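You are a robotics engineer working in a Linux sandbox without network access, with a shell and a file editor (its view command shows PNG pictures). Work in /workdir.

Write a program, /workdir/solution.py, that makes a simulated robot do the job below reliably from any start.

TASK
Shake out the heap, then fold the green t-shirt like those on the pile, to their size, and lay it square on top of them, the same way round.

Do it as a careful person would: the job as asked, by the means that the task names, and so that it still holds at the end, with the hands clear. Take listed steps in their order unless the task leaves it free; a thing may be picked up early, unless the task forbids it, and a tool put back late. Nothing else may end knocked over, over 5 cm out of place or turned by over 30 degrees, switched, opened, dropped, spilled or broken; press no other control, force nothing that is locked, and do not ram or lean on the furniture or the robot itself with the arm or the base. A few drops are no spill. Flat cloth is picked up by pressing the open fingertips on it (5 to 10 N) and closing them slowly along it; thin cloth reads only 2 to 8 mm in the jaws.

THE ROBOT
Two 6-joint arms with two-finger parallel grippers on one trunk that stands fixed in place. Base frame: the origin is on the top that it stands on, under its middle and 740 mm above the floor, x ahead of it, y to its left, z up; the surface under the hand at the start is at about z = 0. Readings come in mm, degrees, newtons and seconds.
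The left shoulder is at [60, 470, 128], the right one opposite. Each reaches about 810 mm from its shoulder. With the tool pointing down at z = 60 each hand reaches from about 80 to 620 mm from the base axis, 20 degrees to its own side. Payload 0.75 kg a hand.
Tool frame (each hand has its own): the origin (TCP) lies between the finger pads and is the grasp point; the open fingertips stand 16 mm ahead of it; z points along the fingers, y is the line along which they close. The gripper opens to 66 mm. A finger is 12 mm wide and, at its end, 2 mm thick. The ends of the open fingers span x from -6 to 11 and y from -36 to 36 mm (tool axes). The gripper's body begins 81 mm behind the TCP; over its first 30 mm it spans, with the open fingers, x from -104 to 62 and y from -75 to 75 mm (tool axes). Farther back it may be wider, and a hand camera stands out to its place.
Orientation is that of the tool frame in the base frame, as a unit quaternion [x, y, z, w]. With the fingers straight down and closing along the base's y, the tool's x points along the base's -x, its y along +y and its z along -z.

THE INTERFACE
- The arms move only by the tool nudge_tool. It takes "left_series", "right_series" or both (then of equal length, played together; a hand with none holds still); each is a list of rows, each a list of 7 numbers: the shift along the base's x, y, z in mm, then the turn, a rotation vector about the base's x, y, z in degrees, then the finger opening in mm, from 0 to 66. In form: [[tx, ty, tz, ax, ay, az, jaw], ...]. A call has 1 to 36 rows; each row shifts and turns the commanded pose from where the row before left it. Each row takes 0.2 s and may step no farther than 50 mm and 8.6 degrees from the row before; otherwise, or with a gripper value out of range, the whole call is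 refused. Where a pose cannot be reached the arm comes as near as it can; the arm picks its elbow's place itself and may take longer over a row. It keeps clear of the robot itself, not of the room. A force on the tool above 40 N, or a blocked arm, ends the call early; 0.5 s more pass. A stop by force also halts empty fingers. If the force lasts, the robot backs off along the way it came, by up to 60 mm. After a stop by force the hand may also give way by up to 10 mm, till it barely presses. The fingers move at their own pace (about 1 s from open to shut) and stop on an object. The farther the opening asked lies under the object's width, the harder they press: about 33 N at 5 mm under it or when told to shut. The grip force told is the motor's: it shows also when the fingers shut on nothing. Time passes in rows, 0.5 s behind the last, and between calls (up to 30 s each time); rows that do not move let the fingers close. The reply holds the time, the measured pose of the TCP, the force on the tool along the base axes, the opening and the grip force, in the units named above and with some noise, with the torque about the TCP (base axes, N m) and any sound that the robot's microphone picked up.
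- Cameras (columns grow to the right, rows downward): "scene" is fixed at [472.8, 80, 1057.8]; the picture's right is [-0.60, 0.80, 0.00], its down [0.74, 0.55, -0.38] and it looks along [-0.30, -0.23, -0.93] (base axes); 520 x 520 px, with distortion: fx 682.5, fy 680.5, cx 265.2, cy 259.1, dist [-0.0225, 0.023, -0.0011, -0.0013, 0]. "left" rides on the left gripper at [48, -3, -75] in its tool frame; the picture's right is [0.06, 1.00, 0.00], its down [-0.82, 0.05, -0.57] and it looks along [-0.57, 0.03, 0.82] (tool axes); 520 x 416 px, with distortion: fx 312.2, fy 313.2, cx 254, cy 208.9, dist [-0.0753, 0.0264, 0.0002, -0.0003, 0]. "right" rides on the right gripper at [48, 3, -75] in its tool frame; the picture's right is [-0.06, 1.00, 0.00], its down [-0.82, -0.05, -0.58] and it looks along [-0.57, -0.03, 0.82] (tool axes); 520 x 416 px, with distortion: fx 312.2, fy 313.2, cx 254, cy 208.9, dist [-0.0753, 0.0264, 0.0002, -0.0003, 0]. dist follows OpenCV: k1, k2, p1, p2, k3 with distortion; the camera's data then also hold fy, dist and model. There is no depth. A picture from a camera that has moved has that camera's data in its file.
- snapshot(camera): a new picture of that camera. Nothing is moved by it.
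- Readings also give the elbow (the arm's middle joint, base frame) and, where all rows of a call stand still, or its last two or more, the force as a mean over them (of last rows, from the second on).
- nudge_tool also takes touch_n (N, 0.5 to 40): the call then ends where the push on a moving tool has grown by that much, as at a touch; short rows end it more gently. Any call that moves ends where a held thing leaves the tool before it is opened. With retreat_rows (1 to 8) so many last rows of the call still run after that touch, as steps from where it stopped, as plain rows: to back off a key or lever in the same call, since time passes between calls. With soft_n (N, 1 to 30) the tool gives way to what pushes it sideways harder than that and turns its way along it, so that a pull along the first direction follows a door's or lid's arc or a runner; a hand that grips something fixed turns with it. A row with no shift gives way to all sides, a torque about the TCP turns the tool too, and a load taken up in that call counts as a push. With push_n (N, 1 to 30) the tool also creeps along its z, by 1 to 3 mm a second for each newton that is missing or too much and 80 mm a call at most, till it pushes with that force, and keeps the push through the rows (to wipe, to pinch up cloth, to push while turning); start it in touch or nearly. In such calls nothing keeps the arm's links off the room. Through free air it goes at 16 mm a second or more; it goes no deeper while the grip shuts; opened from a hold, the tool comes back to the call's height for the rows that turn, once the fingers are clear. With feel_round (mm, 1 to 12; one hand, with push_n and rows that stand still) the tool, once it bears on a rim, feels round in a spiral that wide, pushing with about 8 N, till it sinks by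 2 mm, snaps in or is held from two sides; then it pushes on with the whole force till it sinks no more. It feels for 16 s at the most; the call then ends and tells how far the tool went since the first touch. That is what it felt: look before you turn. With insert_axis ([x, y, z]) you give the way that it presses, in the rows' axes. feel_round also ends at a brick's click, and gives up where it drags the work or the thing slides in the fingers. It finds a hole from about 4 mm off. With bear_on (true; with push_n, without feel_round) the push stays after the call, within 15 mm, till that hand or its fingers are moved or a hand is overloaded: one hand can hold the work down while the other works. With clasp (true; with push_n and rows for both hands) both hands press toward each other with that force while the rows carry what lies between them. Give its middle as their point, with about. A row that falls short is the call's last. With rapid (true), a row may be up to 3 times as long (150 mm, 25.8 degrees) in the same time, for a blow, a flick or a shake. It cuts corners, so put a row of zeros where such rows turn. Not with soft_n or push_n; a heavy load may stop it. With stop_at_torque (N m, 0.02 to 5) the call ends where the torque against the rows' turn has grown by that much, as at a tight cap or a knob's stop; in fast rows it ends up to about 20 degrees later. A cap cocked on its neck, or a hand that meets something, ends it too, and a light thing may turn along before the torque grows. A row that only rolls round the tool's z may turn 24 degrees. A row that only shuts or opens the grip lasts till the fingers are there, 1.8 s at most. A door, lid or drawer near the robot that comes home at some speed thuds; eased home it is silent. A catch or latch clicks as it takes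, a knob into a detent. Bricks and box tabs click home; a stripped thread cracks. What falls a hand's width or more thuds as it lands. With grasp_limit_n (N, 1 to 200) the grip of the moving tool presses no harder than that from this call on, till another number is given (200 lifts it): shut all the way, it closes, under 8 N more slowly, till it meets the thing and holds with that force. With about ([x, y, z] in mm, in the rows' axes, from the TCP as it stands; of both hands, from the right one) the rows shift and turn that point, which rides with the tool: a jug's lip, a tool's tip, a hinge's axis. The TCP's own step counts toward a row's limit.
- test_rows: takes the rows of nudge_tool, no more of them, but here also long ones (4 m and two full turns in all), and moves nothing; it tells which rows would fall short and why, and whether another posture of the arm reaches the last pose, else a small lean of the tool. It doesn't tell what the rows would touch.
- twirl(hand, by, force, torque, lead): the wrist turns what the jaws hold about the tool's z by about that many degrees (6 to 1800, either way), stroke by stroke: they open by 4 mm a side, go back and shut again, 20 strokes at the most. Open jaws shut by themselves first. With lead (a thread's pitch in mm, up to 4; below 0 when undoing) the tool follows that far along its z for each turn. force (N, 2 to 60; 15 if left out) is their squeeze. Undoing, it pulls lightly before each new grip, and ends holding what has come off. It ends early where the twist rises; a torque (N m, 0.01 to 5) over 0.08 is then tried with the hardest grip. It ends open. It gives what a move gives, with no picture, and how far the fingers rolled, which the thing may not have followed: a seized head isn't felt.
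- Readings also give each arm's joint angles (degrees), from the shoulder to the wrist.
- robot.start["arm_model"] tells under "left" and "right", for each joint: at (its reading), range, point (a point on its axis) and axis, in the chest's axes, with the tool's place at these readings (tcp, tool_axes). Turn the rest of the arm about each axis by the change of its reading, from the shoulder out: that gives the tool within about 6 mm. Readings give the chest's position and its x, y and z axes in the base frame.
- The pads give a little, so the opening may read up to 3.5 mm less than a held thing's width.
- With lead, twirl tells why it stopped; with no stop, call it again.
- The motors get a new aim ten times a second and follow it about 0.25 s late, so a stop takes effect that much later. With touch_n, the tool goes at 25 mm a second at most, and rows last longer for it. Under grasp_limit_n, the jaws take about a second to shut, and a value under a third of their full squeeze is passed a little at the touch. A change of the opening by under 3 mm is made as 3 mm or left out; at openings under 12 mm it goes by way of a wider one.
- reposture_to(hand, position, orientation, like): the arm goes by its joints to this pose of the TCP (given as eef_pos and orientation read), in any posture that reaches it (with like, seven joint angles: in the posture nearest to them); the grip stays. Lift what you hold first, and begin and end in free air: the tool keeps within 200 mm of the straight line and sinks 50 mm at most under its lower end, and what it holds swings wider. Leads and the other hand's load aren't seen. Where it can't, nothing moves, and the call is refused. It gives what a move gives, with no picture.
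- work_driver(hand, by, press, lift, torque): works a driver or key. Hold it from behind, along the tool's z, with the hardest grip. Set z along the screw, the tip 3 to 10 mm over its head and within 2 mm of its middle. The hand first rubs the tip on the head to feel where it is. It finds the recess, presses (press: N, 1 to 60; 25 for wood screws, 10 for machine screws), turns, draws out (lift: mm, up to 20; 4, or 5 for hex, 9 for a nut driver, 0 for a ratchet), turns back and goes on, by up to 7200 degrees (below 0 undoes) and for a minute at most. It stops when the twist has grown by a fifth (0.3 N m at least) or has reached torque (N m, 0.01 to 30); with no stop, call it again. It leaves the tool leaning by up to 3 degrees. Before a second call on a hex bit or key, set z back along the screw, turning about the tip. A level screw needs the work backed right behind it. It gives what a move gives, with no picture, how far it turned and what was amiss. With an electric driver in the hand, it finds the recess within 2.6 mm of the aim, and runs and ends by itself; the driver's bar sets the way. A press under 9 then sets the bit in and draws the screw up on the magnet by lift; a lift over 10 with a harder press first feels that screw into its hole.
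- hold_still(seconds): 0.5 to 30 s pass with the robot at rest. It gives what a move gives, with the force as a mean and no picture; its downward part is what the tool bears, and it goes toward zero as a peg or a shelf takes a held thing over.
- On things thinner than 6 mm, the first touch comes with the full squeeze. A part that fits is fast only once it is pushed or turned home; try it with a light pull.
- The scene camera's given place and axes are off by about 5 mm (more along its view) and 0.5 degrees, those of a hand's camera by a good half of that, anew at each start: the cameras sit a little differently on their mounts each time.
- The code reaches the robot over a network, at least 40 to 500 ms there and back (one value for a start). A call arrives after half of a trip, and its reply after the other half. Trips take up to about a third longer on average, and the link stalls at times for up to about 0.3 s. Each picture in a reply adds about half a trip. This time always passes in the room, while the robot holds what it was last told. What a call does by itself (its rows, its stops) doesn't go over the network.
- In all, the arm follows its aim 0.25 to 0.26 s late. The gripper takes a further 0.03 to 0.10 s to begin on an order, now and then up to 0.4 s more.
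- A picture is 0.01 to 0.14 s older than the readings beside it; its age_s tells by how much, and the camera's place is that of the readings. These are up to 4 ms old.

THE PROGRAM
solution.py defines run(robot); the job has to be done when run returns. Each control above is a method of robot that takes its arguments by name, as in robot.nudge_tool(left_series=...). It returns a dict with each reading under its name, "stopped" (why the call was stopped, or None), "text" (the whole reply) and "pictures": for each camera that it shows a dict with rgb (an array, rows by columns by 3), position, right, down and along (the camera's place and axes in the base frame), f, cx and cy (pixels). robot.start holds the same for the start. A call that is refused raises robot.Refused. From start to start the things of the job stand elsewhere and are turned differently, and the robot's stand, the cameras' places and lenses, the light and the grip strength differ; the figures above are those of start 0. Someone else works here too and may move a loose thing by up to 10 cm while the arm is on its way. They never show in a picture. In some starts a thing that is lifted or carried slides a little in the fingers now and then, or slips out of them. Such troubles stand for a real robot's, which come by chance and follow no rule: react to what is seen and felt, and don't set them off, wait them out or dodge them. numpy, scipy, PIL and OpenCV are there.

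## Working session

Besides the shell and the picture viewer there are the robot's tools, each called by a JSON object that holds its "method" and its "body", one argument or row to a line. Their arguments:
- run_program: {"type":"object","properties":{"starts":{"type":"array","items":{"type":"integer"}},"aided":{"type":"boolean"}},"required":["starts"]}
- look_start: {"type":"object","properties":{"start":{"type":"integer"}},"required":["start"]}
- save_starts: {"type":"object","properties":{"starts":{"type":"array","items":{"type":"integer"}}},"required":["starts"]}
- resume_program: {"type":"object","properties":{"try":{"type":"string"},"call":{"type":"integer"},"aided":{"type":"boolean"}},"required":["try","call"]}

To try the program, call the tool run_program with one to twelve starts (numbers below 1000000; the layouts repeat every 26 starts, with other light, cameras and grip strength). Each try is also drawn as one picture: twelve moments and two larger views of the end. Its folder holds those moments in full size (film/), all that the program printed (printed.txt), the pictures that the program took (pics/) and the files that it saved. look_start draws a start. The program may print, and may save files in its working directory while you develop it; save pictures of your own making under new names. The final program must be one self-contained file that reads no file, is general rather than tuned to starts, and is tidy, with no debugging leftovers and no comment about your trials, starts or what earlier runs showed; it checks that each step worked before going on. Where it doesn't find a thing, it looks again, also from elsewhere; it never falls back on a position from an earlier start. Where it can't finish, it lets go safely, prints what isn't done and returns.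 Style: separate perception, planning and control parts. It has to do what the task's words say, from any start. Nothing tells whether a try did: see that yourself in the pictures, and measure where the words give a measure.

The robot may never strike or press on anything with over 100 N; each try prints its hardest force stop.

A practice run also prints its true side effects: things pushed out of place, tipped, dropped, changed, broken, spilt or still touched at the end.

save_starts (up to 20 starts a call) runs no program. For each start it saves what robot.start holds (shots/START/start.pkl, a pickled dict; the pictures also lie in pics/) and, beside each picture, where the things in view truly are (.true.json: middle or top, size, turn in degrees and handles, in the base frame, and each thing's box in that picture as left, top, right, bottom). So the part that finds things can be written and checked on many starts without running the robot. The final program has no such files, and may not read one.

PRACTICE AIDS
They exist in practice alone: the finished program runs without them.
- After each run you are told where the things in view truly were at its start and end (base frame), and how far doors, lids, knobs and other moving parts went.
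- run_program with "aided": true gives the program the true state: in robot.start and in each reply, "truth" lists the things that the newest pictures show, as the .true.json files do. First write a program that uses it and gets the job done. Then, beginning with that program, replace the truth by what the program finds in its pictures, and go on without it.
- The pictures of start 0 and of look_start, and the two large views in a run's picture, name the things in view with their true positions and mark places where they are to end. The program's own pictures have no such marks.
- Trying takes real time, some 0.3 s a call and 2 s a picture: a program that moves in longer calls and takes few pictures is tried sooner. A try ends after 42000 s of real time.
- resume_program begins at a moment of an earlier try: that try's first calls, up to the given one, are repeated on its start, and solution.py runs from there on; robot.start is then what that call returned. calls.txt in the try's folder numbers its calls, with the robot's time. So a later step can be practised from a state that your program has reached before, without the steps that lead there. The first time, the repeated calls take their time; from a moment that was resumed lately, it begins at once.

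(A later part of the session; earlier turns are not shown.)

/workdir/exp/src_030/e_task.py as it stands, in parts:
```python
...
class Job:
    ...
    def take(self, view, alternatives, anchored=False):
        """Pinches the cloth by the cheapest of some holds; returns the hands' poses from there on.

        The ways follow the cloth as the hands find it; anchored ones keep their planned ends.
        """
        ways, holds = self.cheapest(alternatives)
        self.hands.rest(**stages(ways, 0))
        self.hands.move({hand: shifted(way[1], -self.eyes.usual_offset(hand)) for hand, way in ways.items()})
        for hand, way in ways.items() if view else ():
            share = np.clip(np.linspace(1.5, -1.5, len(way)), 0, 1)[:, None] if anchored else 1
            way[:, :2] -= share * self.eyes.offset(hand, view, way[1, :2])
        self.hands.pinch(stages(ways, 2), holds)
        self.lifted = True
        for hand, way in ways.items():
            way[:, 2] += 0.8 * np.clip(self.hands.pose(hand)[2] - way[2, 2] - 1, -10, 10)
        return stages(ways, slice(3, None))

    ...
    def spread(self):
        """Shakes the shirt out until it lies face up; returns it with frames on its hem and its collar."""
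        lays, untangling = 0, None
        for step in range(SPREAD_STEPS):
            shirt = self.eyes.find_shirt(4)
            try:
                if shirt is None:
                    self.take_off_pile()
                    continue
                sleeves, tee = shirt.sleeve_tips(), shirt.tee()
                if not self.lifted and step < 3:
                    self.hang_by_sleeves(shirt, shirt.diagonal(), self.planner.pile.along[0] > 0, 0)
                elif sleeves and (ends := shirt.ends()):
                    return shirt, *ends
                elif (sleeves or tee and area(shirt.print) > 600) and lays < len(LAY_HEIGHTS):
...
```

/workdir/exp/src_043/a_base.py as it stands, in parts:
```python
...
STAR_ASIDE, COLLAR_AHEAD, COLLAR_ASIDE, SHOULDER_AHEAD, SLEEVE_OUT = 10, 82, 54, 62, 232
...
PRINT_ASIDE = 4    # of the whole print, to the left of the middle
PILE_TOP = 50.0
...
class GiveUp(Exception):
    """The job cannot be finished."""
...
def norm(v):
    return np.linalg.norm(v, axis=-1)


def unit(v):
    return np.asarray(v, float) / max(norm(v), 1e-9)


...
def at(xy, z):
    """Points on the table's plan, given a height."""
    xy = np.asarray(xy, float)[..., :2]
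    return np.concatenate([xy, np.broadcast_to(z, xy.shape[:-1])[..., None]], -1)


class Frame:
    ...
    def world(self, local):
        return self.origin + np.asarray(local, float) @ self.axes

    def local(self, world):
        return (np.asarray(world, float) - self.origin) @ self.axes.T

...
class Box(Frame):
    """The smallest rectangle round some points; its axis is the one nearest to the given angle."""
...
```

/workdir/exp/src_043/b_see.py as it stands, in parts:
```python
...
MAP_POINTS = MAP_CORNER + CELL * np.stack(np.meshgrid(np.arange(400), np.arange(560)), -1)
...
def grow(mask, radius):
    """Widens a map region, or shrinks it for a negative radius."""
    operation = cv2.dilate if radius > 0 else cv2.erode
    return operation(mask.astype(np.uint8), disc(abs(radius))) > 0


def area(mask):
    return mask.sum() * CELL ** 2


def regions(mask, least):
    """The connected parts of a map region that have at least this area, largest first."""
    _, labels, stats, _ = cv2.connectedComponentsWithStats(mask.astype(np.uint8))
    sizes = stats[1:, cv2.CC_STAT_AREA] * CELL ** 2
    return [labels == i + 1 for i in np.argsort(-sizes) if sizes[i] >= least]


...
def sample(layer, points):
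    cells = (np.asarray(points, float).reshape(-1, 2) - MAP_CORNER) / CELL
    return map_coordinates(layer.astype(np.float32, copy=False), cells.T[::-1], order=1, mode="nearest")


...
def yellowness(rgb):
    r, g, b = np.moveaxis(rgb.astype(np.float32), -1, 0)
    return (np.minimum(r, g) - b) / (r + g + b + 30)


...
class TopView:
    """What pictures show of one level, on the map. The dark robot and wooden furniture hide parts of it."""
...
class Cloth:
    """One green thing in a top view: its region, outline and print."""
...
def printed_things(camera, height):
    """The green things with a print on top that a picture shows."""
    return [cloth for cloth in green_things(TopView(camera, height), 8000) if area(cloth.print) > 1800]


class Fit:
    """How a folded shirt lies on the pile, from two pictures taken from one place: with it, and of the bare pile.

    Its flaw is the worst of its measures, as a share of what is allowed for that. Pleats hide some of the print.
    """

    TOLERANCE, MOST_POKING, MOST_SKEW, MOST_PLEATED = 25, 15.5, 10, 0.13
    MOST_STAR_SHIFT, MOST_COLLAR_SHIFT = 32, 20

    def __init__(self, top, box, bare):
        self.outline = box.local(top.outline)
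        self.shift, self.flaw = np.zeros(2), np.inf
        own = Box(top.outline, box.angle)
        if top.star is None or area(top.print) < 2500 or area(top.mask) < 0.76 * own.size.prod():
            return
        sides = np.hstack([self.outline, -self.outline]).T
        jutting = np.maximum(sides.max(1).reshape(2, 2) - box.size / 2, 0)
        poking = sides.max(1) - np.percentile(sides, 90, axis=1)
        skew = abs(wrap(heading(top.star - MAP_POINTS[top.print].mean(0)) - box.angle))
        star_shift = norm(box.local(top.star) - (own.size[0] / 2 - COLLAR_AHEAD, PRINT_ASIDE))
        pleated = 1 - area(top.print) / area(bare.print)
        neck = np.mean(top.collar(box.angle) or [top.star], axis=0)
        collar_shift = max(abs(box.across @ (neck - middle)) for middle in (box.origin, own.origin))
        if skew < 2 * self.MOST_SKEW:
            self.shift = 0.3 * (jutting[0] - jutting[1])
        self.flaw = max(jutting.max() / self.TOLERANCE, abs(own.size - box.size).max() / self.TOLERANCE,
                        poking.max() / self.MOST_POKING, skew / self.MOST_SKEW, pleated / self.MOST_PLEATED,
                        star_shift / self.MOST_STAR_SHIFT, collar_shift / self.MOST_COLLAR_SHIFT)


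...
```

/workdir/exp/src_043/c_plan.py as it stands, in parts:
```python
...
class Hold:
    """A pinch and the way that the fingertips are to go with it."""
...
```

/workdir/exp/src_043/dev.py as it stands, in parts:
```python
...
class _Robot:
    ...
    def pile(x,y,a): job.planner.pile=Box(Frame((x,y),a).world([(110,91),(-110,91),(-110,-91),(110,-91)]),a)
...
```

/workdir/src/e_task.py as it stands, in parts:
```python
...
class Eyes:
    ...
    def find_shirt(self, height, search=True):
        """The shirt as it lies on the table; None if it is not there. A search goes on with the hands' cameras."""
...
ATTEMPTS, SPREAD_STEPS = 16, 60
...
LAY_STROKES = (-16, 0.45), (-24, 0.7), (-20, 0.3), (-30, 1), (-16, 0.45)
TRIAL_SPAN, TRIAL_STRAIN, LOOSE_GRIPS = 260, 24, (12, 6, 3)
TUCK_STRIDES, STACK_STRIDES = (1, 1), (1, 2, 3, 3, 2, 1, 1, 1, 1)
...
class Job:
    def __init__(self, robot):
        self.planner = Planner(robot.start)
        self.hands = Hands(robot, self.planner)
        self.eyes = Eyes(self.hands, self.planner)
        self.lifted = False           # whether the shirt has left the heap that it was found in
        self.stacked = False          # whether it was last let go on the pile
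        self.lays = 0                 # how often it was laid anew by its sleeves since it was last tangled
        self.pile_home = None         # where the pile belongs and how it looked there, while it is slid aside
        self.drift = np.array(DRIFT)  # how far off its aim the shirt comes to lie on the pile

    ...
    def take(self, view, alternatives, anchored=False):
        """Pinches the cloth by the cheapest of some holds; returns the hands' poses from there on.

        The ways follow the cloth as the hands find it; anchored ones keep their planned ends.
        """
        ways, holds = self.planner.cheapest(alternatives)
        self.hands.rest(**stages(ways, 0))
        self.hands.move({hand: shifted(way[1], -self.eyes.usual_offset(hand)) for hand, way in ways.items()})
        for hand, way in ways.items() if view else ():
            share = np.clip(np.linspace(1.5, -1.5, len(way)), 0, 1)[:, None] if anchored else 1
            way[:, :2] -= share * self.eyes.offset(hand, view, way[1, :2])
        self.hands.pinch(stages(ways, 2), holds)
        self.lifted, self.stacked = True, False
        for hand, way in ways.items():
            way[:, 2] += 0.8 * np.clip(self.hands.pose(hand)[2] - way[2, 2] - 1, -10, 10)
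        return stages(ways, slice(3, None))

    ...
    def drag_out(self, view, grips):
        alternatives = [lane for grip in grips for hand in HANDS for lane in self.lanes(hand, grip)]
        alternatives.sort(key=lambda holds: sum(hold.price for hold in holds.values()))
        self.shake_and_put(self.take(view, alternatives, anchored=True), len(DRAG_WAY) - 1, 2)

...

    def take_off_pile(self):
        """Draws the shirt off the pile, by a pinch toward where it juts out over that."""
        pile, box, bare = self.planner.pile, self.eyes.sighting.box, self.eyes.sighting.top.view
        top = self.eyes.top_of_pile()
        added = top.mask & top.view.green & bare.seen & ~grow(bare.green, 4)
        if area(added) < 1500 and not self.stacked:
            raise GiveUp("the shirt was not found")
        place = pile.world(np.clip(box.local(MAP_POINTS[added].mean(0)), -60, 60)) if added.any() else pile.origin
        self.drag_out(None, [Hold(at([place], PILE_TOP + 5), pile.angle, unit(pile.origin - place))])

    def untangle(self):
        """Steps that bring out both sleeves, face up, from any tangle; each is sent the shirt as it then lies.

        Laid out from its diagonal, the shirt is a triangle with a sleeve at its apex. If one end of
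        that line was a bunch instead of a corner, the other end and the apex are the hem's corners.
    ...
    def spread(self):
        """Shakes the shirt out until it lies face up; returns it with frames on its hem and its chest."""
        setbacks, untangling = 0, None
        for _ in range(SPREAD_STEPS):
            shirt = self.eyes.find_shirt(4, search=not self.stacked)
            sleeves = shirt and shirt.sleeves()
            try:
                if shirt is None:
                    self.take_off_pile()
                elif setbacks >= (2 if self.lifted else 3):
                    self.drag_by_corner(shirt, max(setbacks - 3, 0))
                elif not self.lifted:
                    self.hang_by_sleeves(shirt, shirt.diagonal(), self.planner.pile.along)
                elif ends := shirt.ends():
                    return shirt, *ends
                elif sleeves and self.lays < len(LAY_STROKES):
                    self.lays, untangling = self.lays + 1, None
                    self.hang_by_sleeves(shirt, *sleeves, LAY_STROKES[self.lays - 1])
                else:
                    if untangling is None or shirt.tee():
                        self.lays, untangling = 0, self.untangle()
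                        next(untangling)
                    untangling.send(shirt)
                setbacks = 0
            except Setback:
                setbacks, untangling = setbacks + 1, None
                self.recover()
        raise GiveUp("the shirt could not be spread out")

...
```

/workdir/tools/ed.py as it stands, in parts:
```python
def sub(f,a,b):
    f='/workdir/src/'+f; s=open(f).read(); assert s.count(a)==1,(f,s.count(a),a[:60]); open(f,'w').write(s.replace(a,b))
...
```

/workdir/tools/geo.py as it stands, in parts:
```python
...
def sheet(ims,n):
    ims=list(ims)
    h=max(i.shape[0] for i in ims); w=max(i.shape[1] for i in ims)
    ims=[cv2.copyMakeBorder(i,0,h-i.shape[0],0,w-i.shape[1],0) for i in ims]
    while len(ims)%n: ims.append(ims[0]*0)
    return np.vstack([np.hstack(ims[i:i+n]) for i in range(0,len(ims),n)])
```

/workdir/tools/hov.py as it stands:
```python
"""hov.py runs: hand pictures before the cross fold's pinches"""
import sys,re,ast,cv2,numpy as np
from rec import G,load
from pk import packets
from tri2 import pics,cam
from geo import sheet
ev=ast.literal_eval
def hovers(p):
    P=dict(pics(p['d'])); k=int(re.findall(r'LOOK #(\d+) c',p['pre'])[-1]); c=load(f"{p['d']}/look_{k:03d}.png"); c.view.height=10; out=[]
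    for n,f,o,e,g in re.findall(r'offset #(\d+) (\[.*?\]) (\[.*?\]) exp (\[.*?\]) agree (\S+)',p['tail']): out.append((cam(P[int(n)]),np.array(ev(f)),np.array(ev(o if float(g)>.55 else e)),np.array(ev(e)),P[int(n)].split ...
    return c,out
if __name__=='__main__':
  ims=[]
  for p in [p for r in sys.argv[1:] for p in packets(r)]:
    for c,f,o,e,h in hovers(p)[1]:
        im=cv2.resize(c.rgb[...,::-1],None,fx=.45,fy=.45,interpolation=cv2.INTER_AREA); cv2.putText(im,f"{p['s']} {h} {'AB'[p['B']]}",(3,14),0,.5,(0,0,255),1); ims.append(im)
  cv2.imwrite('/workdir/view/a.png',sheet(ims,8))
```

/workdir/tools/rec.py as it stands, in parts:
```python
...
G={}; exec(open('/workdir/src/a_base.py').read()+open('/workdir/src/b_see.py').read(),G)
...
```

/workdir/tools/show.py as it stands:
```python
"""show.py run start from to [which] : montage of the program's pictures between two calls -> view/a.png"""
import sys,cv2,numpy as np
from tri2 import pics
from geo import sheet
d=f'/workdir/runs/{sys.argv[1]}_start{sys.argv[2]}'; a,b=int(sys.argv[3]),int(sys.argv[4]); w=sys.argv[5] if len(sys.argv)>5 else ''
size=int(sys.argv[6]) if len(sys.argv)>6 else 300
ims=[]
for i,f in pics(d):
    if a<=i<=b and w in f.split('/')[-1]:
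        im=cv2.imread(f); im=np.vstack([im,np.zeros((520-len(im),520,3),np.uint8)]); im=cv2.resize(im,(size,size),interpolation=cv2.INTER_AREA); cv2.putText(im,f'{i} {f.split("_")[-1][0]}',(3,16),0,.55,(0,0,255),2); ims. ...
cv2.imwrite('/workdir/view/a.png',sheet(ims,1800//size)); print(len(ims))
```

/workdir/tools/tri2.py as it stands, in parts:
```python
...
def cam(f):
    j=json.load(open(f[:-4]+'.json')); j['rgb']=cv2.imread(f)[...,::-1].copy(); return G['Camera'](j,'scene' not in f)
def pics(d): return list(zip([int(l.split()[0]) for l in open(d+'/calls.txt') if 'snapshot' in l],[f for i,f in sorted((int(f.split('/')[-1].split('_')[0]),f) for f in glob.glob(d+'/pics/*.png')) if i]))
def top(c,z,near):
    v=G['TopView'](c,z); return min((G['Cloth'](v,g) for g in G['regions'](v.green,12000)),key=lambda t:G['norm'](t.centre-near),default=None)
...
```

```bash
cd /workdir/tools; export OMP_NUM_THREADS=1; cat fin.py; cat tri2.py | head -30; ls ../runs/043_start541198/pics/*.png | sed 's/.*\///; s/.png//' | tr '\n' ' '; ls ../runs/043_start586244/film
```

```text
"""fin.py runs: caches (strip, bare, box, top) of every packet, final builds too -> /tmp/fin.pkl"""
import sys,glob,pickle,os,cv2,numpy as np
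from rec import G
from tri2 import pics,cam,views
from pk import packets
from hov import hovers
norm=G['norm']
def top(c,z):
    v=G['TopView'](c,z); T=[G['Cloth'](v,g) for g in G['regions'](v.green,12000)]; T=[t for t in T if t.star is not None and t.length()<380]
    return min(T,key=lambda t:len(t.hidden),default=None)
def finals(run):
    if glob.glob(f'/workdir/runs/{run}_start*/log.txt'):
        for p in packets(run):
            h0,h1,s0,s1,c,a=views(p); b0=top(h0,38); t=top(h1,65)
            if b0 and t: yield f"{p['s']}/{p['n']}",p['s'],hovers(p)[0],b0,G['Box'](b0.outline,a),t,h1
        return
    for d in sorted(glob.glob(f'/workdir/runs/{run}_start*')):
        s=int(d.split('start')[1]); P=pics(d); n=0
        for k in range(4,len(P)):
            if P[k][0]-P[k-1][0]<17 or 'scene' in P[k][1] or 'scene' in P[k-1][1]: continue
            c=cam(P[k][1]); prev=[cam(f) for i,f in P[max(0,k-14):k-2] if f[-8:]==P[k][1][-8:]]; b=min(prev,key=lambda o:norm(o.position-c.position))
            if norm(b.position-c.position)>25: continue
            v=G['TopView'](cam([f for i,f in P[:k] if 'scene' in f][-1]),10); b0=top(b,38); t=top(c,65); n+=1
            if b0 and t: yield f'{s}/{n}',s,G['Cloth'](v,G['regions'](v.green,9000)[0]),b0,G['Box'](b0.outline,G['heading'](b0.upward())),t,c
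def draw(c,box,outline,text,marks=()):
    A,B=np.meshgrid(np.arange(150,-150,-1.),np.arange(135,-135,-1.),indexing='ij'); keep=G['MAP_POINTS']; G['MAP_POINTS']=box.world(np.dstack([A,B]))
    im=c.top_view(65)[0][...,::-1].copy(); G['MAP_POINTS']=keep; px=lambda P:np.round((150,135)-box.local(P))[...,::-1].astype(np.int32)
    if outline is not None: cv2.polylines(im,[px(outline)],True,(0,0,255),1)
    for m in marks: cv2.circle(im,px(m).tolist(),3,(255,0,255),-1)
    cv2.putText(im,text,(3,16),0,.6,(0,0,255),1); return im
"""tri2.py runs: overhang of each packet's side by hand and scene camera"""
import sys,glob,re,ast,json,cv2,numpy as np
from rec import G
from pk import packets
def cam(f):
    j=json.load(open(f[:-4]+'.json')); j['rgb']=cv2.imread(f)[...,::-1].copy(); return G['Camera'](j,'scene' not in f)
def pics(d): return list(zip([int(l.split()[0]) for l in open(d+'/calls.txt') if 'snapshot' in l],[f for i,f in sorted((int(f.split('/')[-1].split('_')[0]),f) for f in glob.glob(d+'/pics/*.png')) if i]))
def top(c,z,near):
    v=G['TopView'](c,z); return min((G['Cloth'](v,g) for g in G['regions'](v.green,12000)),key=lambda t:G['norm'](t.centre-near),default=None)
def views(p):
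    P=pics(p['d']); n=int(re.findall(r'TOP #(\d+)',p['pre'])[-1]); m=re.findall(r'PILE #(\d+) \((\[.*?\]), (\S+),',p['pre'])[-1]; k=int(m[0])
    H=[f for i,f in P if i==n][0]; b=cam(H); bare=min([cam(f) for i,f in P if k-8<=i<=k and f[-8:]==H[-8:]],key=lambda c:G['norm'](c.position-b.position))
    S0=[f for i,f in P if i>k and 'scene' in f][0]; S1=[f for i,f in P if i>n and 'scene' in f][0]
    t=open(p['d']+'/log.txt').read()[len(p['pre']):]; pushed='push_pile' in re.split('LOOK|END',t)[0]
    return bare,b,cam(S0),None if pushed else cam(S1),np.array(ast.literal_eval(m[1])),float(m[2])
if __name__=='__main__':
  A=[]
  for p in [p for r in sys.argv[1:] for p in packets(r)]:
    h0,h1,s0,s1,c,a=views(p)
    if s1 is None: continue
    F=G['Frame'](c,a); ext=lambda t:np.r_[F.local(t.outline).max(0),-F.local(t.outline).min(0)][[0,2,1,3]]
    T=[top(s0,40,c),top(s1,40,c),top(s1,65,c)]
    if None in T or max(len(t.hidden) for t in T)>250 or G['norm'](T[0].centre-c)>80: continue
    e=ext(T[0]); s40,s65=ext(T[1])-e,ext(T[2])-e; eh=ext(top(h0,40,c)); h40,h65=ext(top(h1,40,c))-eh,ext(top(h1,65,c))-eh
    o=[]
    for i in range(4):
        dh,ds=h40[i]-h65[i],s40[i]-s65[i]
        if abs(dh-ds)>6: u=(s65[i]-h65[i])/(dh-ds); o.append('%.0f>%.0f@%.0f'%(h65[i],h65[i]+u*dh,65-25*u)); A.append([i,h65[i],h65[i]+u*dh,65-25*u])
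        else: o.append('%.0f>?'%h65[i])
    print(f"{p['s']}/{p['n']}",'AB'[p['B']],*o,'size',np.round([e[0]+e[1],e[2]+e[3]]),p['size2'])
000_left 000_right 000_scene 002_scene 005_right 007_right 010_right 011_right 014_right 017_left 020_scene 021_scene 025_left 026_right 044_scene 048_left 049_right 065_scene 068_left 070_right 083_right 086_right 088_left 091_scene 092_scene 096_left 097_right 1002_scene 1004_left 1007_left 1008_right 1019_scene 1022_left 1023_right 1034_scene 1037_left 1038_right 1055_scene 1058_left 1059_right 1070_right 1072_right 1074_right 1075_right 1077_scene 1079_left 1081_left 1083_left 1085_left 1087_right 1089_right 1091_right 1092_right 1093_left 1094_right 1096_left 1098_left 1100_left 1102_left 1104_right 1106_right 1108_right 1109_right 1111_left 1113_right 1115_left 1117_right 1119_right 1121_right 1123_right 1125_left 1127_scene 1128_scene 1131_left 1132_right 1163_right 1165_scene 1167_right 1181_scene 1184_left 1195_scene 1198_left 1209_scene 1212_left 1223_scene 1226_left 1237_scene 1240_left 1241_right 1257_scene 1259_left 1262_left 1263_right 1278_scene 1280_left 1282_left 1285_left 1286_right 1297_scene 1300_left 1301_right 1312_scene 1315_left 1316_right 131_right 1328_scene 1331_left 1332_right 133_scene 1343_right 1345_right 1347_right 1348_right 1350_scene 1352_left 1354_left 1356_left 1358_left 135_right 1360_right 1362_right 1364_right 1365_right 1366_left 1367_right 1369_left 1371_left 1373_left 1375_left 1377_right 1379_right 1381_right 1382_right 1384_left 1386_right 1388_left 1390_right 1392_right 1394_right 1396_right 1398_right 1400_right 1402_left 1404_scene 1405_scene 1408_left 1409_right 1440_right 150_scene 153_left 165_scene 168_left 169_right 185_scene 187_left 189_left 190_left 194_left 195_right 207_scene 210_left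 211_right 223_scene 226_left 227_right 240_scene 243_left 244_right 265_scene 268_left 269_right 282_scene 285_left 286_right 299_scene 302_left 303_right 316_right 318_right 320_right 321_right 323_scene 325_left 327_left 329_left 331_left 333_right 335_right 337_right 338_right 339_left 340_right 343_left 345_left 347_left 349_left 351_right 353_right 355_right 356_right 358_left 361_right 363_left 365_right 367_right 369_right 371_right 373_right 376_left 378_left 380_left 382_left 384_left 386_right 388_right 390_right 391_right 393_scene 396_left 397_right 412_scene 414_left 416_left 417_left 420_left 421_right 433_scene 436_left 446_scene 449_left 459_scene 462_left 463_scene 473_scene 476_left 486_scene 489_left 490_right 502_scene 505_left 506_right 517_scene 520_left 531_scene 534_left 535_right 550_scene 552_left 554_left 556_left 559_left 560_right 575_scene 578_left 579_right 590_scene 593_left 594_right 605_scene 608_left 609_right 621_scene 624_left 625_right 637_right 639_right 641_right 642_right 644_scene 646_left 648_left 650_left 652_left 654_right 656_right 658_right 659_right 660_left 661_right 663_left 665_left 667_left 669_left 671_right 673_right 675_right 676_right 678_left 681_right 683_left 685_right 687_right 689_right 691_right 693_right 695_left 697_left 699_left 701_left 703_left 705_right 707_right 709_right 710_right 712_scene 715_left 716_right 730_scene 732_left 734_left 735_left 738_left 739_right 751_scene 754_left 755_right 766_scene 769_left 770_right 782_scene 785_left 786_right 797_scene 800_left 801_right 821_scene 824_left 825_right 838_scene 841_left 842_right 854_right 856_right 858_right 859_right 861_scene 863_left 865_left 868_left 870_left 872_right 874_right 876_right 877_right 878_left 879_right 881_left 883_left 885_left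 887_left 889_right 891_right 893_right 894_right 896_left 898_right 900_left 903_right 905_right 907_right 909_right 911_right 913_right 915_left 917_scene 918_scene 921_left 922_right 951_right 953_scene 955_right 968_scene 971_left 982_scene 985_left 986_right 00_0s.png
01_21s.png
02_34s.png
03_57s.png
04_84s.png
05_107s.png
06_131s.png
07_151s.png
08_180s.png
09_228s.png
10_279s.png
11_337s.png
```

```bash
cd /workdir; sed -n '1,/^class Fit/p' src/b_see.py
```

```text
# ----------------------------------------------------------------------------- perception

CELL = 2.0
MAP_CORNER = np.array([-160.0, -560.0])
MAP_POINTS = MAP_CORNER + CELL * np.stack(np.meshgrid(np.arange(400), np.arange(560)), -1)


def disc(radius):
    size = 2 * int(round(radius / CELL)) + 1
    return cv2.getStructuringElement(cv2.MORPH_ELLIPSE, (size, size))


def grow(mask, radius):
    """Widens a map region, or shrinks it for a negative radius."""
    operation = cv2.dilate if radius > 0 else cv2.erode
    return operation(mask.astype(np.uint8), disc(abs(radius))) > 0


def area(mask):
    return mask.sum() * CELL ** 2


def regions(mask, least):
    """The connected parts of a map region that have at least this area, largest first."""
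    _, labels, stats, _ = cv2.connectedComponentsWithStats(mask.astype(np.uint8))
    sizes = stats[1:, cv2.CC_STAT_AREA] * CELL ** 2
    return [labels == i + 1 for i in np.argsort(-sizes) if sizes[i] >= least]


def outline_of(mask):
    contours, _ = cv2.findContours(mask.astype(np.uint8), cv2.RETR_EXTERNAL, cv2.CHAIN_APPROX_NONE)
    return MAP_CORNER + CELL * max(contours, key=cv2.contourArea)[:, 0]


def region_of(polygon):
    mask = np.zeros(MAP_POINTS.shape[:2], np.uint8)
    cv2.fillPoly(mask, [np.round((polygon - MAP_CORNER) / CELL).astype(np.int32)], 1)
    return mask > 0


def sample(layer, points):
    cells = (np.asarray(points, float).reshape(-1, 2) - MAP_CORNER) / CELL
    return map_coordinates(layer.astype(np.float32, copy=False), cells.T[::-1], order=1, mode="nearest")


def is_green(rgb):
    r, g, b = np.moveaxis(rgb.astype(np.float32), -1, 0)
    rest = (r + b) / 2
    return ((g - rest) > 0.11 * (g + rest + 15)) & (g > r)


def yellowness(rgb):
    r, g, b = np.moveaxis(rgb.astype(np.float32), -1, 0)
    return (np.minimum(r, g) - b) / (r + g + b + 30)


def warmth(rgb):
    r, _, b = np.moveaxis(rgb.astype(np.float32), -1, 0)
    return (r - b) / (r + b + 10)


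def behind_fingers(u, v):
    """Whether the open fingers hide these normalised points of a hand camera's picture."""
    return (v > -0.29 + 0.28 * (abs(u) - 0.3)) & (abs(u) > 0.26 + 0.26 * (v + 0.25))


class Camera:
    """A picture and where it was taken from."""

    def __init__(self, picture, on_hand):
        self.rgb, self.on_hand = np.asarray(picture["rgb"]), on_hand
        self.position = np.array(picture["position"], float)
        self.axes = np.array([picture[k] for k in ("right", "down", "along")], float)
        self.focal = np.array([picture["f"], picture.get("fy", picture["f"])], float)
        self.centre = np.array([picture["cx"], picture["cy"]], float)
        self.distortion = np.array(picture.get("dist", [0] * 5), float)

    def top_view(self, height):
        """The picture laid on the map at this height, and which cells it shows."""
        local = (at(MAP_POINTS, height) - self.position) @ self.axes.T
        depth = np.maximum(local[..., 2], 1e-3)
        u, v = np.clip(local[..., 0] / depth, -2, 2), np.clip(local[..., 1] / depth, -2, 2)
        k1, k2, p1, p2, k3 = self.distortion
        r2 = u * u + v * v
        gain = 1 + r2 * (k1 + r2 * (k2 + r2 * k3))
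        bent = np.stack([u * gain + 2 * p1 * u * v + p2 * (r2 + 2 * u * u),
                         v * gain + 2 * p2 * u * v + p1 * (r2 + 2 * v * v)], -1)
        pixels = (self.centre + self.focal * bent).astype(np.float32)
        shown = ((pixels > 1) & (pixels < np.array(self.rgb.shape[1::-1]) - 2)).all(-1) & (r2 < 2)
        if self.on_hand:
            shown &= ~behind_fingers(u, v) & (norm(MAP_POINTS - self.position[:2]) < 2 * (self.position[2] - height))
        return cv2.remap(self.rgb, pixels, None, cv2.INTER_LINEAR), shown

    def cloth_edge_rays(self):
        """Directions to points on the edges of green cloth."""
        green = is_green(cv2.GaussianBlur(self.rgb, (0, 0), 1.2)).astype(np.uint8)
        green = cv2.morphologyEx(green, cv2.MORPH_OPEN, np.ones((3, 3)))
        green = cv2.morphologyEx(green, cv2.MORPH_CLOSE, np.ones((9, 9)))
        contours, _ = cv2.findContours(green, cv2.RETR_LIST, cv2.CHAIN_APPROX_NONE)
        pixels = np.vstack([np.zeros((1, 2))] + [c[::3, 0] for c in contours if cv2.contourArea(c) > 1500])
        matrix = np.array([[self.focal[0], 0, self.centre[0]], [0, self.focal[1], self.centre[1]], [0, 0, 1]])
        flat = cv2.undistortPoints(pixels[:, None], matrix, self.distortion)[:, 0]
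        inside = ((pixels > 5) & (pixels < np.array(self.rgb.shape[1::-1]) - 6)).all(-1)
        return at(flat[inside & ~behind_fingers(1.08 * flat[:, 0], flat[:, 1] + 0.02)], 1.0) @ self.axes


class TopView:
    """What pictures show of one level, on the map. The dark robot and wooden furniture hide parts of it."""

    def __init__(self, camera, height=2.0):
        self.height = height
        self.rgb, shown = camera.top_view(height)
        self.green = grow(grow(is_green(self.rgb) & shown, -2), 2)
        light, warm = self.rgb.mean(-1), cv2.GaussianBlur(warmth(self.rgb), (0, 0), 2)
        bare = shown & ~self.green
        self.table_light = np.percentile(light[bare], 60) if bare.any() else 255.0
        dark = bare & (light < 0.42 * self.table_light)
        self.seen = shown & ~grow(grow(dark, -4), 6)
        if not camera.on_hand:
            wood = bare & ~dark & (warm > np.percentile(warm[self.seen & ~grow(self.green, 10)], 10) + 0.12)
            self.seen &= ~grow(grow(grow(wood, -14), 70), -44)
            for body in regions(grow(dark, -2), 2000):
                self.seen &= ~grow(region_of(outline_of(grow(grow(body, 30), -28))) & bare, 8)

    def fill_from(self, other):
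        new = other.seen & ~grow(self.seen, -6)
        self.rgb[new], self.green[new] = other.rgb[new], other.green[new]
        self.seen |= new

    def edge_distance(self):
        """Distance to the edge of the green, negative inside."""
        inside = self.green.astype(np.uint8)
        distance = cv2.distanceTransform(1 - inside, cv2.DIST_L2, 5) - cv2.distanceTransform(inside, cv2.DIST_L2, 5)
        return cv2.GaussianBlur(np.clip(distance, -500, 500) * CELL, (0, 0), 1)


def find_star(view, within):
    """The middle of the print's yellow star, if it shows in this region."""
    yellow = cv2.GaussianBlur(yellowness(view.rgb), (0, 0), 1.5) * within
    return MAP_POINTS[regions(yellow > 0.7 * yellow.max(), 0)[0]].mean(0) if yellow.max() > 0.1 else None


class Cloth:
    """One green thing in a top view: its region, outline and print."""

    def __init__(self, view, green):
        self.view = view
        closed = region_of(outline_of(grow(grow(green, 34), -34)))
        self.print = np.zeros_like(green)
        light = view.rgb.mean(-1)
        for gap in regions(closed & ~green & view.seen, 500):
            rim = grow(gap, 4) & ~gap
            if green[rim].mean() > 0.68 and np.percentile(light[gap], 60) > 0.9 * view.table_light:
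                self.print |= gap
        self.star = find_star(view, grow(closed, -6) & grow(view.seen, 4))
        self.outline = outline_of(green | grow(self.print, 2))
        self.mask = region_of(self.outline)
        self.centre = MAP_POINTS[self.mask].mean(0)
        self.hidden = MAP_POINTS[grow(self.mask, 8) & ~self.mask & ~view.seen]

    def extreme(self, towards, near=None, within=np.inf):
        """The point of the outline that lies farthest in a direction, if need be near a place."""
        points = self.outline
        if near is not None:
            distance = norm(points - near)
            points = points[distance <= max(within, distance.min() + 10)]
        reach = points @ towards
        return points[reach > reach.max() - 1.5].mean(0)

    def collar(self, angle):
        """The left and the right tip of the collar, if they show about this way from the print's star; or None."""
        frame = Frame(self.star, angle)
        for _ in range(2):
            left, right = (self.extreme(frame.along, frame.world((COLLAR_AHEAD, side * COLLAR_ASIDE)), 38)
                           for side in (1, -1))
            middle = (left + right) / 2
            frame = Frame(self.star, heading(unit(middle - self.star) + direction(heading(left - right) - 90)))
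        return (left, right) if 85 < norm(left - right) < 128 and 52 < norm(middle - self.star) < 100 else None

    def end(self, frame, across, way):
        """Where a line beside the frame's axis leaves the cloth, ahead or behind."""
        local = frame.local(self.outline)
        miss = abs(local[:, 1] - across)
        return frame.world((way * (way * local[miss < miss.min() + 3, 0]).max(), across))

    def long_edge(self, angle, side):
        """A frame on the line that touches this side of the cloth near both of its ends."""
        for _ in range(2):
            frame = Frame(self.centre, angle)
            along, across = frame.local(self.outline).T
            ends = [self.outline[np.argmax(np.where(zone, side * across, -np.inf))]
                    for zone in (along < along.min() + 110, along > along.max() - 130)]
            angle = heading(ends[1] - ends[0])
        return Frame(np.mean(ends, 0), angle)

    def inward(self, point, radius=36):
        """The direction from a point of the outline into the cloth."""
        nearby = MAP_POINTS[self.mask]
        return unit(nearby[norm(nearby - point) < radius].mean(0) - point)

    def sharpness(self, points):
        """How sharp a corner the outline has at these points: 0 where it is straight, 1 at a right angle."""
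        kernel = disc(22).astype(np.float32)
        return (0.53 - sample(cv2.filter2D(self.mask.astype(np.float32), -1, kernel / kernel.sum()), points)) / 0.25

    def tips(self):
        """The corners of the outline and how sharp they are (0 to 1)."""
        sharpness, found = self.sharpness(self.outline), []
        for i in np.argsort(-sharpness):
            if sharpness[i] > 0.24 and all(norm(self.outline[i] - p) > 30 for p, _ in found):
                found.append((self.outline[i], min(1.0, sharpness[i])))
        return found

    def diagonal(self):
        """The two sharp corners that lie farthest apart, the left one first; of a T, a sleeve and a hem corner."""
        if tee := self.tee():
            (left, _), hem = tee
            return left, max(hem.world([(0, HEM_WIDTH / 2), (0, -HEM_WIDTH / 2)]), key=lambda point: norm(point - left))
        tips = self.tips() + [(self.extreme(towards), 0) for towards in direction(np.array([90, -90]))]
        pair = max(itertools.combinations(tips, 2), key=lambda p: norm(p[0][0] - p[1][0]) + 40 * (p[0][1] + p[1][1]))
        return sorted((point for point, _ in pair), key=lambda point: -point[1])

    def length(self):
        return 2 * cv2.minEnclosingCircle(self.outline.astype(np.float32))[1]

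    def lies_open(self):
        return area(self.mask) > 74000 and self.length() > DIAGONAL - 35

    def triangle(self, line):
        """The corner that lies farthest behind a line across the cloth, and the line's ends, the nearer one first."""
        apex = self.extreme(-line.along)
        ends = [self.extreme(unit(way * line.across + line.along), line.world((0, 230 * way)), 120) for way in (1, -1)]
        return apex, *sorted(ends, key=lambda end: norm(end - apex))

    def upward(self):
        """The direction in which the print's tree points to its star."""
        printed = MAP_POINTS[grow(self.mask, -4) & ~self.view.green & (norm(MAP_POINTS - self.star) < 40)]
        return unit((self.star - printed).sum(0))

    def sleeve_tips(self):
        """Two corners that lie like the sleeves' tips on both sides of the star, the left one first; or None."""
        if self.star is None:
            return None
        tips = [point for point, _ in self.tips() if -90 < norm(point - self.star) - SLEEVE_OUT < 35]
        pairs = [(a, b) for a, b in itertools.combinations(tips, 2) if norm(a - b) > 402
                 and unit(a - self.star) @ unit(b - self.star) < -0.8 and abs(unit(a - b) @ self.upward()) < 0.5]
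        pair = max(pairs, key=lambda p: norm(p[0] - p[1]), default=None)
        return pair and sorted(pair, key=lambda point: -point[1])

    def hem(self, chest):
        """A frame on the middle of the hem, if that lies open and straight behind a frame on the chest."""
        left, right = (self.extreme(unit(side * chest.across - 1.3 * chest.along)) for side in (1, -1))
        hem = Frame((left + right) / 2, heading(left - right) - 90)
        ahead, aside = chest.local(hem.origin)
        fits = abs(norm(left - right) - HEM_WIDTH) < 35 and abs(aside) < 70 and ahead < -65
        return hem if fits and abs(hem.local(self.end(hem, 0, -1))[0]) < 25 else None

    def tee(self):
        """The sleeves' tips, the left one first, and a frame on the hem, if the outline is that of a T; or None."""
        if area(self.mask) < 56000:
            return None
        tips = sorted((point for point, _ in self.tips()), key=lambda point: -point[1])
        for left, right in sorted(itertools.combinations(tips, 2), key=lambda pair: -norm(pair[0] - pair[1])):
            for turn in (-90, 90) if abs(norm(left - right) - 2 * SLEEVE_OUT + 10) < 45 else ():
                chest = Frame((left + right) / 2, heading(left - right) + turn)
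                hem = self.hem(chest)
                if hem and abs(wrap(hem.angle - chest.angle)) < 15 and abs(hem.local(chest.origin)[1]) < 35:
                    return (left, right), hem
        return None

    def sleeves(self):
        """The sleeves' tips and the direction of the collar, if they are spread out and the print shows; or None."""
        if tips := self.sleeve_tips():
            return tips, self.upward()
        tee = self.tee()
        return (tee[0], tee[1].along) if tee and area(self.print) > 600 else None

    def ends(self):
        """Frames on the middle of the hem and on the star, if hem and collar lie open between the sleeves; or None."""
        tips = self.sleeve_tips()
        if tips is None:
            return None
        across = unit(tips[0] - tips[1])
        chest = Frame(self.star, heading(self.upward() - across * (across @ self.upward())))
        hem, collar = self.hem(chest), self.collar(chest.angle)
        if hem and collar and abs(wrap(hem.angle - chest.angle)) < 25:
            low, high = sorted(chest.local(self.end(chest, aside, 1))[0] for aside in (95, -95))
            if 26 < low < chest.local(collar)[:, 0].mean() - 6 and high < 76:
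                return hem, chest
        return None


def green_things(view, least):
    """The green things of at least this area in a view; those that touch only at a corner are told apart."""
    for green in regions(view.green, least):
        cores = regions(grow(region_of(outline_of(green)), -30), 2000) or [green]
        nearest = np.argmin([cv2.distanceTransform(np.uint8(~core), cv2.DIST_L2, 5) for core in cores], axis=0)
        yield from (Cloth(view, green & (nearest == i)) for i in np.unique(nearest[green]))


def printed_things(camera, height):
    """The green things with a print on top that a picture shows."""
    return [cloth for cloth in green_things(TopView(camera, height), 8000) if area(cloth.print) > 1800]


class Fit:
```

```bash
cd /workdir/tools; export OMP_NUM_THREADS=1; python3 show.py 043 541198 300 345 '' 300
```

```text
24
```

View /workdir/view/a.png

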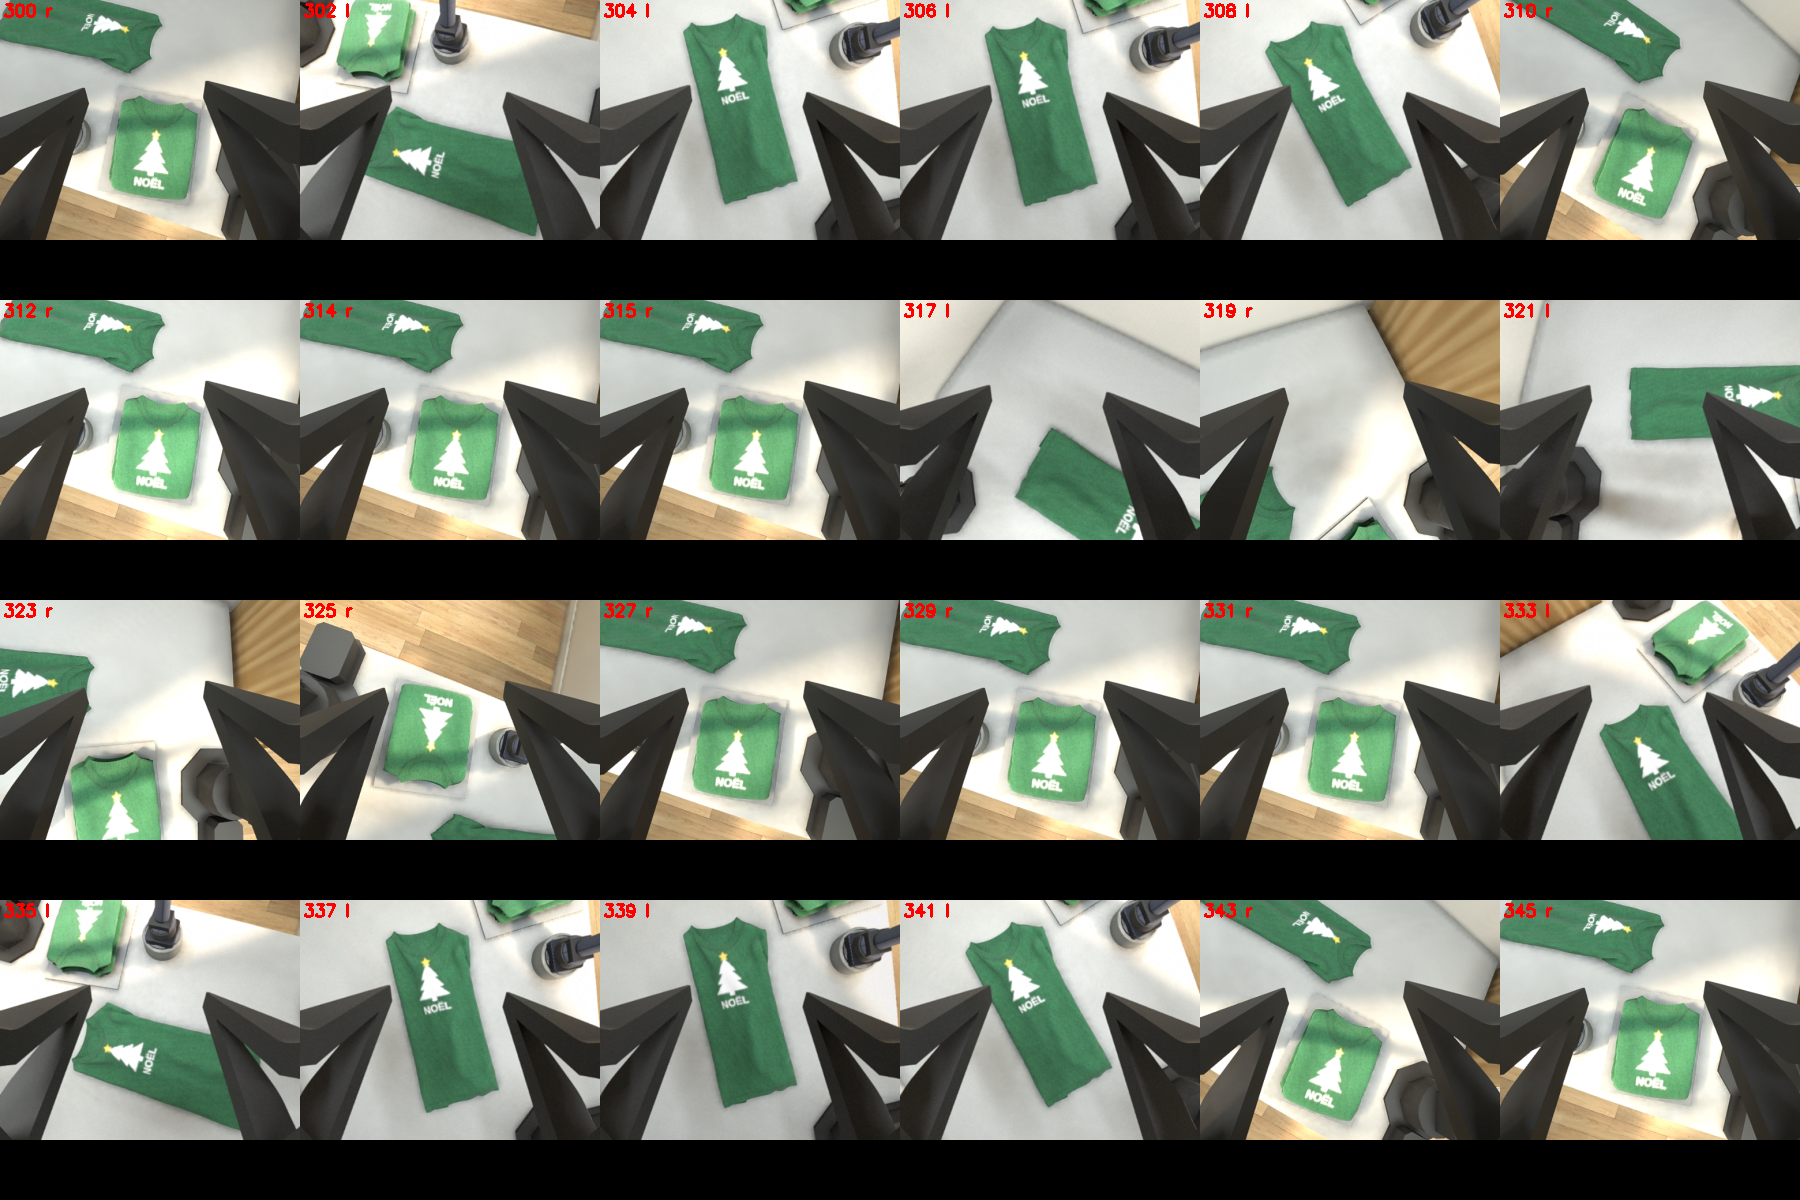

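```bash
cd /workdir/tools; export OMP_NUM_THREADS=1; cat > _c.py <<'E'
import cv2,numpy as np
from rec import G
from tri2 import pics,cam
globals().update({k:G[k] for k in 'printed_things area grow yellowness Box heading norm'.split()})
d='/workdir/runs/043_start541198'
for i,f in pics(d):
    if 'right' in f and (i<20 or 60<i<80 or 283<i<348):
        c=cam(f)
        for t in printed_things(c,38):
            if t.centre[0]>140: continue
            y=cv2.GaussianBlur(yellowness(t.view.rgb),(0,0),1.5); m=grow(t.mask,-6)
            ym=np.where(m,y,-1); p=np.unravel_index(ym.argmax(),y.shape)
            far=m&(norm(G['MAP_POINTS']-G['MAP_POINTS'][p])>20)
            print(i,t.centre.round(),'star',t.star is not None,'ymax %.3f'%ym.max(),t.view.rgb[p],'rest %.3f'%y[far].max(),'hid',len(t.hidden),'print',area(t.print),'fill %.2f'%(area(t.mask)/Box(t.outline,0).size.prod()))
E
python3 _c.py; grep -n "find_star" ../src/*.py
```

```text
4 [  12. -186.] star False ymax 0.076 [253 255 174] rest 0.016 hid 0 print 4924.0 fill 0.93
6 [  17. -189.] star False ymax 0.082 [255 255 180] rest 0.011 hid 0 print 5056.0 fill 0.93
8 [  17. -189.] star False ymax 0.097 [255 255 173] rest 0.013 hid 0 print 4964.0 fill 0.93
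9 [  17. -189.] star True ymax 0.101 [255 255 171] rest 0.014 hid 0 print 4964.0 fill 0.93
63 [  18. -184.] star True ymax 0.102 [254 254 170] rest 0.015 hid 0 print 4836.0 fill 0.93
293 [  12. -185.] star False ymax 0.099 [255 255 175] rest 0.015 hid 0 print 4788.0 fill 0.94
295 [  16. -188.] star False ymax 0.081 [253 254 176] rest 0.013 hid 0 print 5028.0 fill 0.93
297 [  17. -188.] star False ymax 0.089 [255 255 175] rest 0.014 hid 0 print 4964.0 fill 0.93
298 [  17. -188.] star False ymax 0.070 [253 255 170] rest 0.020 hid 0 print 5068.0 fill 0.93
300 [  17. -188.] star False ymax 0.095 [255 255 170] rest 0.015 hid 0 print 4936.0 fill 0.93
310 [  11. -185.] star False ymax 0.094 [255 255 172] rest 0.014 hid 0 print 4836.0 fill 0.93
312 [  16. -188.] star False ymax 0.073 [254 255 182] rest 0.011 hid 0 print 5048.0 fill 0.93
314 [  16. -188.] star False ymax 0.084 [254 255 175] rest 0.014 hid 0 print 4972.0 fill 0.93
315 [  16. -188.] star False ymax 0.088 [252 254 170] rest 0.015 hid 0 print 4956.0 fill 0.93
323 [  50. -177.] star False ymax 0.095 [254 255 161] rest 0.020 hid 451 print 3240.0 fill 0.85
325 [  24. -225.] star False ymax 0.095 [255 255 173] rest 0.014 hid 0 print 5196.0 fill 0.92
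327 [  20. -188.] star False ymax 0.093 [255 255 166] rest 0.020 hid 0 print 5004.0 fill 0.93
329 [  17. -188.] star False ymax 0.086 [255 255 183] rest 0.015 hid 0 print 5020.0 fill 0.93
331 [  17. -188.] star False ymax 0.088 [255 255 175] rest 0.015 hid 0 print 5032.0 fill 0.93
343 [  12. -185.] star False ymax 0.091 [254 255 163] rest 0.018 hid 0 print 4888.0 fill 0.93
345 [  16. -188.] star False ymax 0.083 [255 255 178] rest 0.015 hid 0 print 4996.0 fill 0.93
347 [  16. -188.] star False ymax 0.080 [254 255 179] rest 0.013 hid 0 print 5028.0 fill 0.93
../src/b_see.py:137:def find_star(view, within):
../src/b_see.py:155:        self.star = find_star(view, grow(closed, -6) & grow(view.seen, 4))
../src/e_task.py:79:            expected, place = place, find_star(view, view.seen & (norm(MAP_POINTS - place) < 90))
```

```bash
cd /workdir/tools; export OMP_NUM_THREADS=1; cat > _e.py <<'E'
from ed import sub
sub('b_see.py','''def yellowness(rgb):
    r, g, b = np.moveaxis(rgb.astype(np.float32), -1, 0)
    return (np.minimum(r, g) - b) / (r + g + b + 30)
''','''def yellowness(rgb):
    """How yellow the colours are, allowing for what overexposure takes away from that."""
    r, g, b = np.moveaxis(rgb.astype(np.float32), -1, 0)
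    return (np.minimum(r, g) - b) / (r + g + b + 30) * np.interp(g, (243, 253), (1, 2))
''')
sub('b_see.py','''    MOST_STAR_SHIFT, MOST_COLLAR_SHIFT = 32, 20
''','''    MOST_STAR_SHIFT, MOST_STAR_ASIDE, MOST_COLLAR_SHIFT = 32, 18, 20
''')
sub('b_see.py','''        star_shift = norm(box.local(top.star) - (own.size[0] / 2 - COLLAR_AHEAD, PRINT_ASIDE))
''','''        star_shift = box.local(top.star) - (own.size[0] / 2 - COLLAR_AHEAD, PRINT_ASIDE)
''')
sub('b_see.py','''                        star_shift / self.MOST_STAR_SHIFT, collar_shift / self.MOST_COLLAR_SHIFT)
''','''                        norm(star_shift) / self.MOST_STAR_SHIFT, abs(star_shift[1]) / self.MOST_STAR_ASIDE,
                        collar_shift / self.MOST_COLLAR_SHIFT)
''')
sub('e_task.py','''        self.stacked = False          # whether it was last let go on the pile
''','''        self.stacked = False          # whether it was laid on the pile and has not been seen elsewhere since
''')
sub('e_task.py','''        self.lifted, self.stacked = True, False
''','''        self.lifted = True
''')
sub('e_task.py','''    def take_off_pile(self):
        """Draws the shirt off the pile, by a pinch toward where it juts out over that."""
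''','''    def take_off_pile(self, misses):
        """Draws the shirt off the pile, by a pinch toward where it juts out; after a miss, by another and wider one."""
''')
sub('e_task.py','''            raise GiveUp("the shirt was not found")
        place = pile.world(np.clip(box.local(MAP_POINTS[added].mean(0)), -60, 60)) if added.any() else pile.origin
        self.drag_out(None, [Hold(at([place], PILE_TOP + 5), pile.angle, unit(pile.origin - place))])
''','''            raise GiveUp("the shirt was not found")
        if misses >= len(PILE_PINCHES):
            raise GiveUp("the shirt could not be taken off the pile to be folded again")
        shift, turn, jaw = PILE_PINCHES[misses]
        jutting = np.clip(box.local(MAP_POINTS[added].mean(0)), -60, 60) if area(added) >= 1500 else np.zeros(2)
        place = pile.world(jutting + shift)
        self.drag_out(None, [Hold(at([place], PILE_TOP + 5), pile.angle + turn, unit(pile.origin - place), jaw)])
''')
sub('e_task.py','''        for _ in range(SPREAD_STEPS):
            shirt = self.eyes.find_shirt(4, search=not self.stacked)
''','''        for step in range(SPREAD_STEPS):
            shirt = self.eyes.find_shirt(4, search=step > 0 or not self.stacked)
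            self.stacked &= shirt is None
''')
sub('e_task.py','''                    self.take_off_pile()
''','''                    self.take_off_pile(setbacks)
''')
sub('e_task.py','''TRIAL_SPAN, TRIAL_STRAIN''','''# Pinches that take the shirt off the pile, tried in turn: how they are shifted and turned, and the opening for them.
PILE_PINCHES = ((10, 0), 0, 32), ((0, 20), 90, 42), ((0, -20), 0, 50), ((-25, 0), 90, 58), ((25, 0), 45, 64)
TRIAL_SPAN, TRIAL_STRAIN''')
E
python3 _e.py; python3 make.py hash '_FORCE=0' >/dev/null
cat > _c.py <<'E'
import cv2,numpy as np,glob,sys,random,time
from rec import G
from tri2 import pics,cam
from geo import sheet
globals().update({k:G[k] for k in 'TopView Cloth regions area grow yellowness Box heading norm'.split()})
new=G['yellowness']
def old(rgb):
    r,g,b=np.moveaxis(rgb.astype(np.float32),-1,0); return (np.minimum(r,g)-b)/(r+g+b+30)
F=[]; random.seed(1)
for d in glob.glob('/workdir/runs/0[34]*'):
    P=glob.glob(d+'/pics/*.png'); F+=random.sample(P,min(len(P),14))
random.shuffle(F); t0=time.time(); ims=[]; n=k=0
for f in F:
    if time.time()-t0>70: break
    k+=1
    im=cv2.imread(f)[...,::-1]
    if ((new(im)>0.08)&(im[...,1]>245)).sum()<6: continue
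    v=TopView(cam(f),10)
    for g in regions(v.green,9000):
        n+=1; G['yellowness']=old; a=Cloth(v,g).star; G['yellowness']=new; b=Cloth(v,g).star
        if (a is None)!=(b is None) or a is not None and norm(a-b)>3:
            print(f[14:],a,b); p=((b-G['MAP_CORNER'])/2).astype(int); I=cv2.copyMakeBorder(v.rgb[...,::-1],60,60,60,60,0)[p[1]:p[1]+120,p[0]:p[0]+120].copy(); cv2.circle(I,(60,60),12,(0,0,255),1); ims.append(I)
print(k,len(F),n,len(ims))
if ims: cv2.imwrite('/workdir/view/a.png',sheet(ims,12))
E
python3 _c.py | tail -25 & (timeout 100 python3 fake.py 14 | tail -5); wait
```

```text
043_start541198/pics/318_right.png None [  49.90243902 -187.70731707]
043_start541198/pics/691_right.png None [  50.97142857 -187.08571429]
043_start541198/pics/1075_right.png None [  49.44680851 -187.44680851]
043_start541198/pics/1312_scene.png None [  57.83333333 -195.54166667]
039_start303704/pics/138_scene.png None [350.41666667 239.        ]
043_start541198/pics/687_right.png None [  53.95238095 -217.42857143]
1568 1568 576 6
Starting over: the shirt does not lie neatly on the pile
Starting over: the shirt does not lie neatly on the pile
14 t 606 cpu 93 slack -27 gap 32 pushed ['FAKE slack left -24.0 [290. 488. 130. -67.   0.  11.]', 'FAKE slack left -26.0 [315. 490.  45. -67.  -0.  11.]', 'FAKE slack left -27.0 [314. 491.  33. -67.  -0.  11.]']
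```

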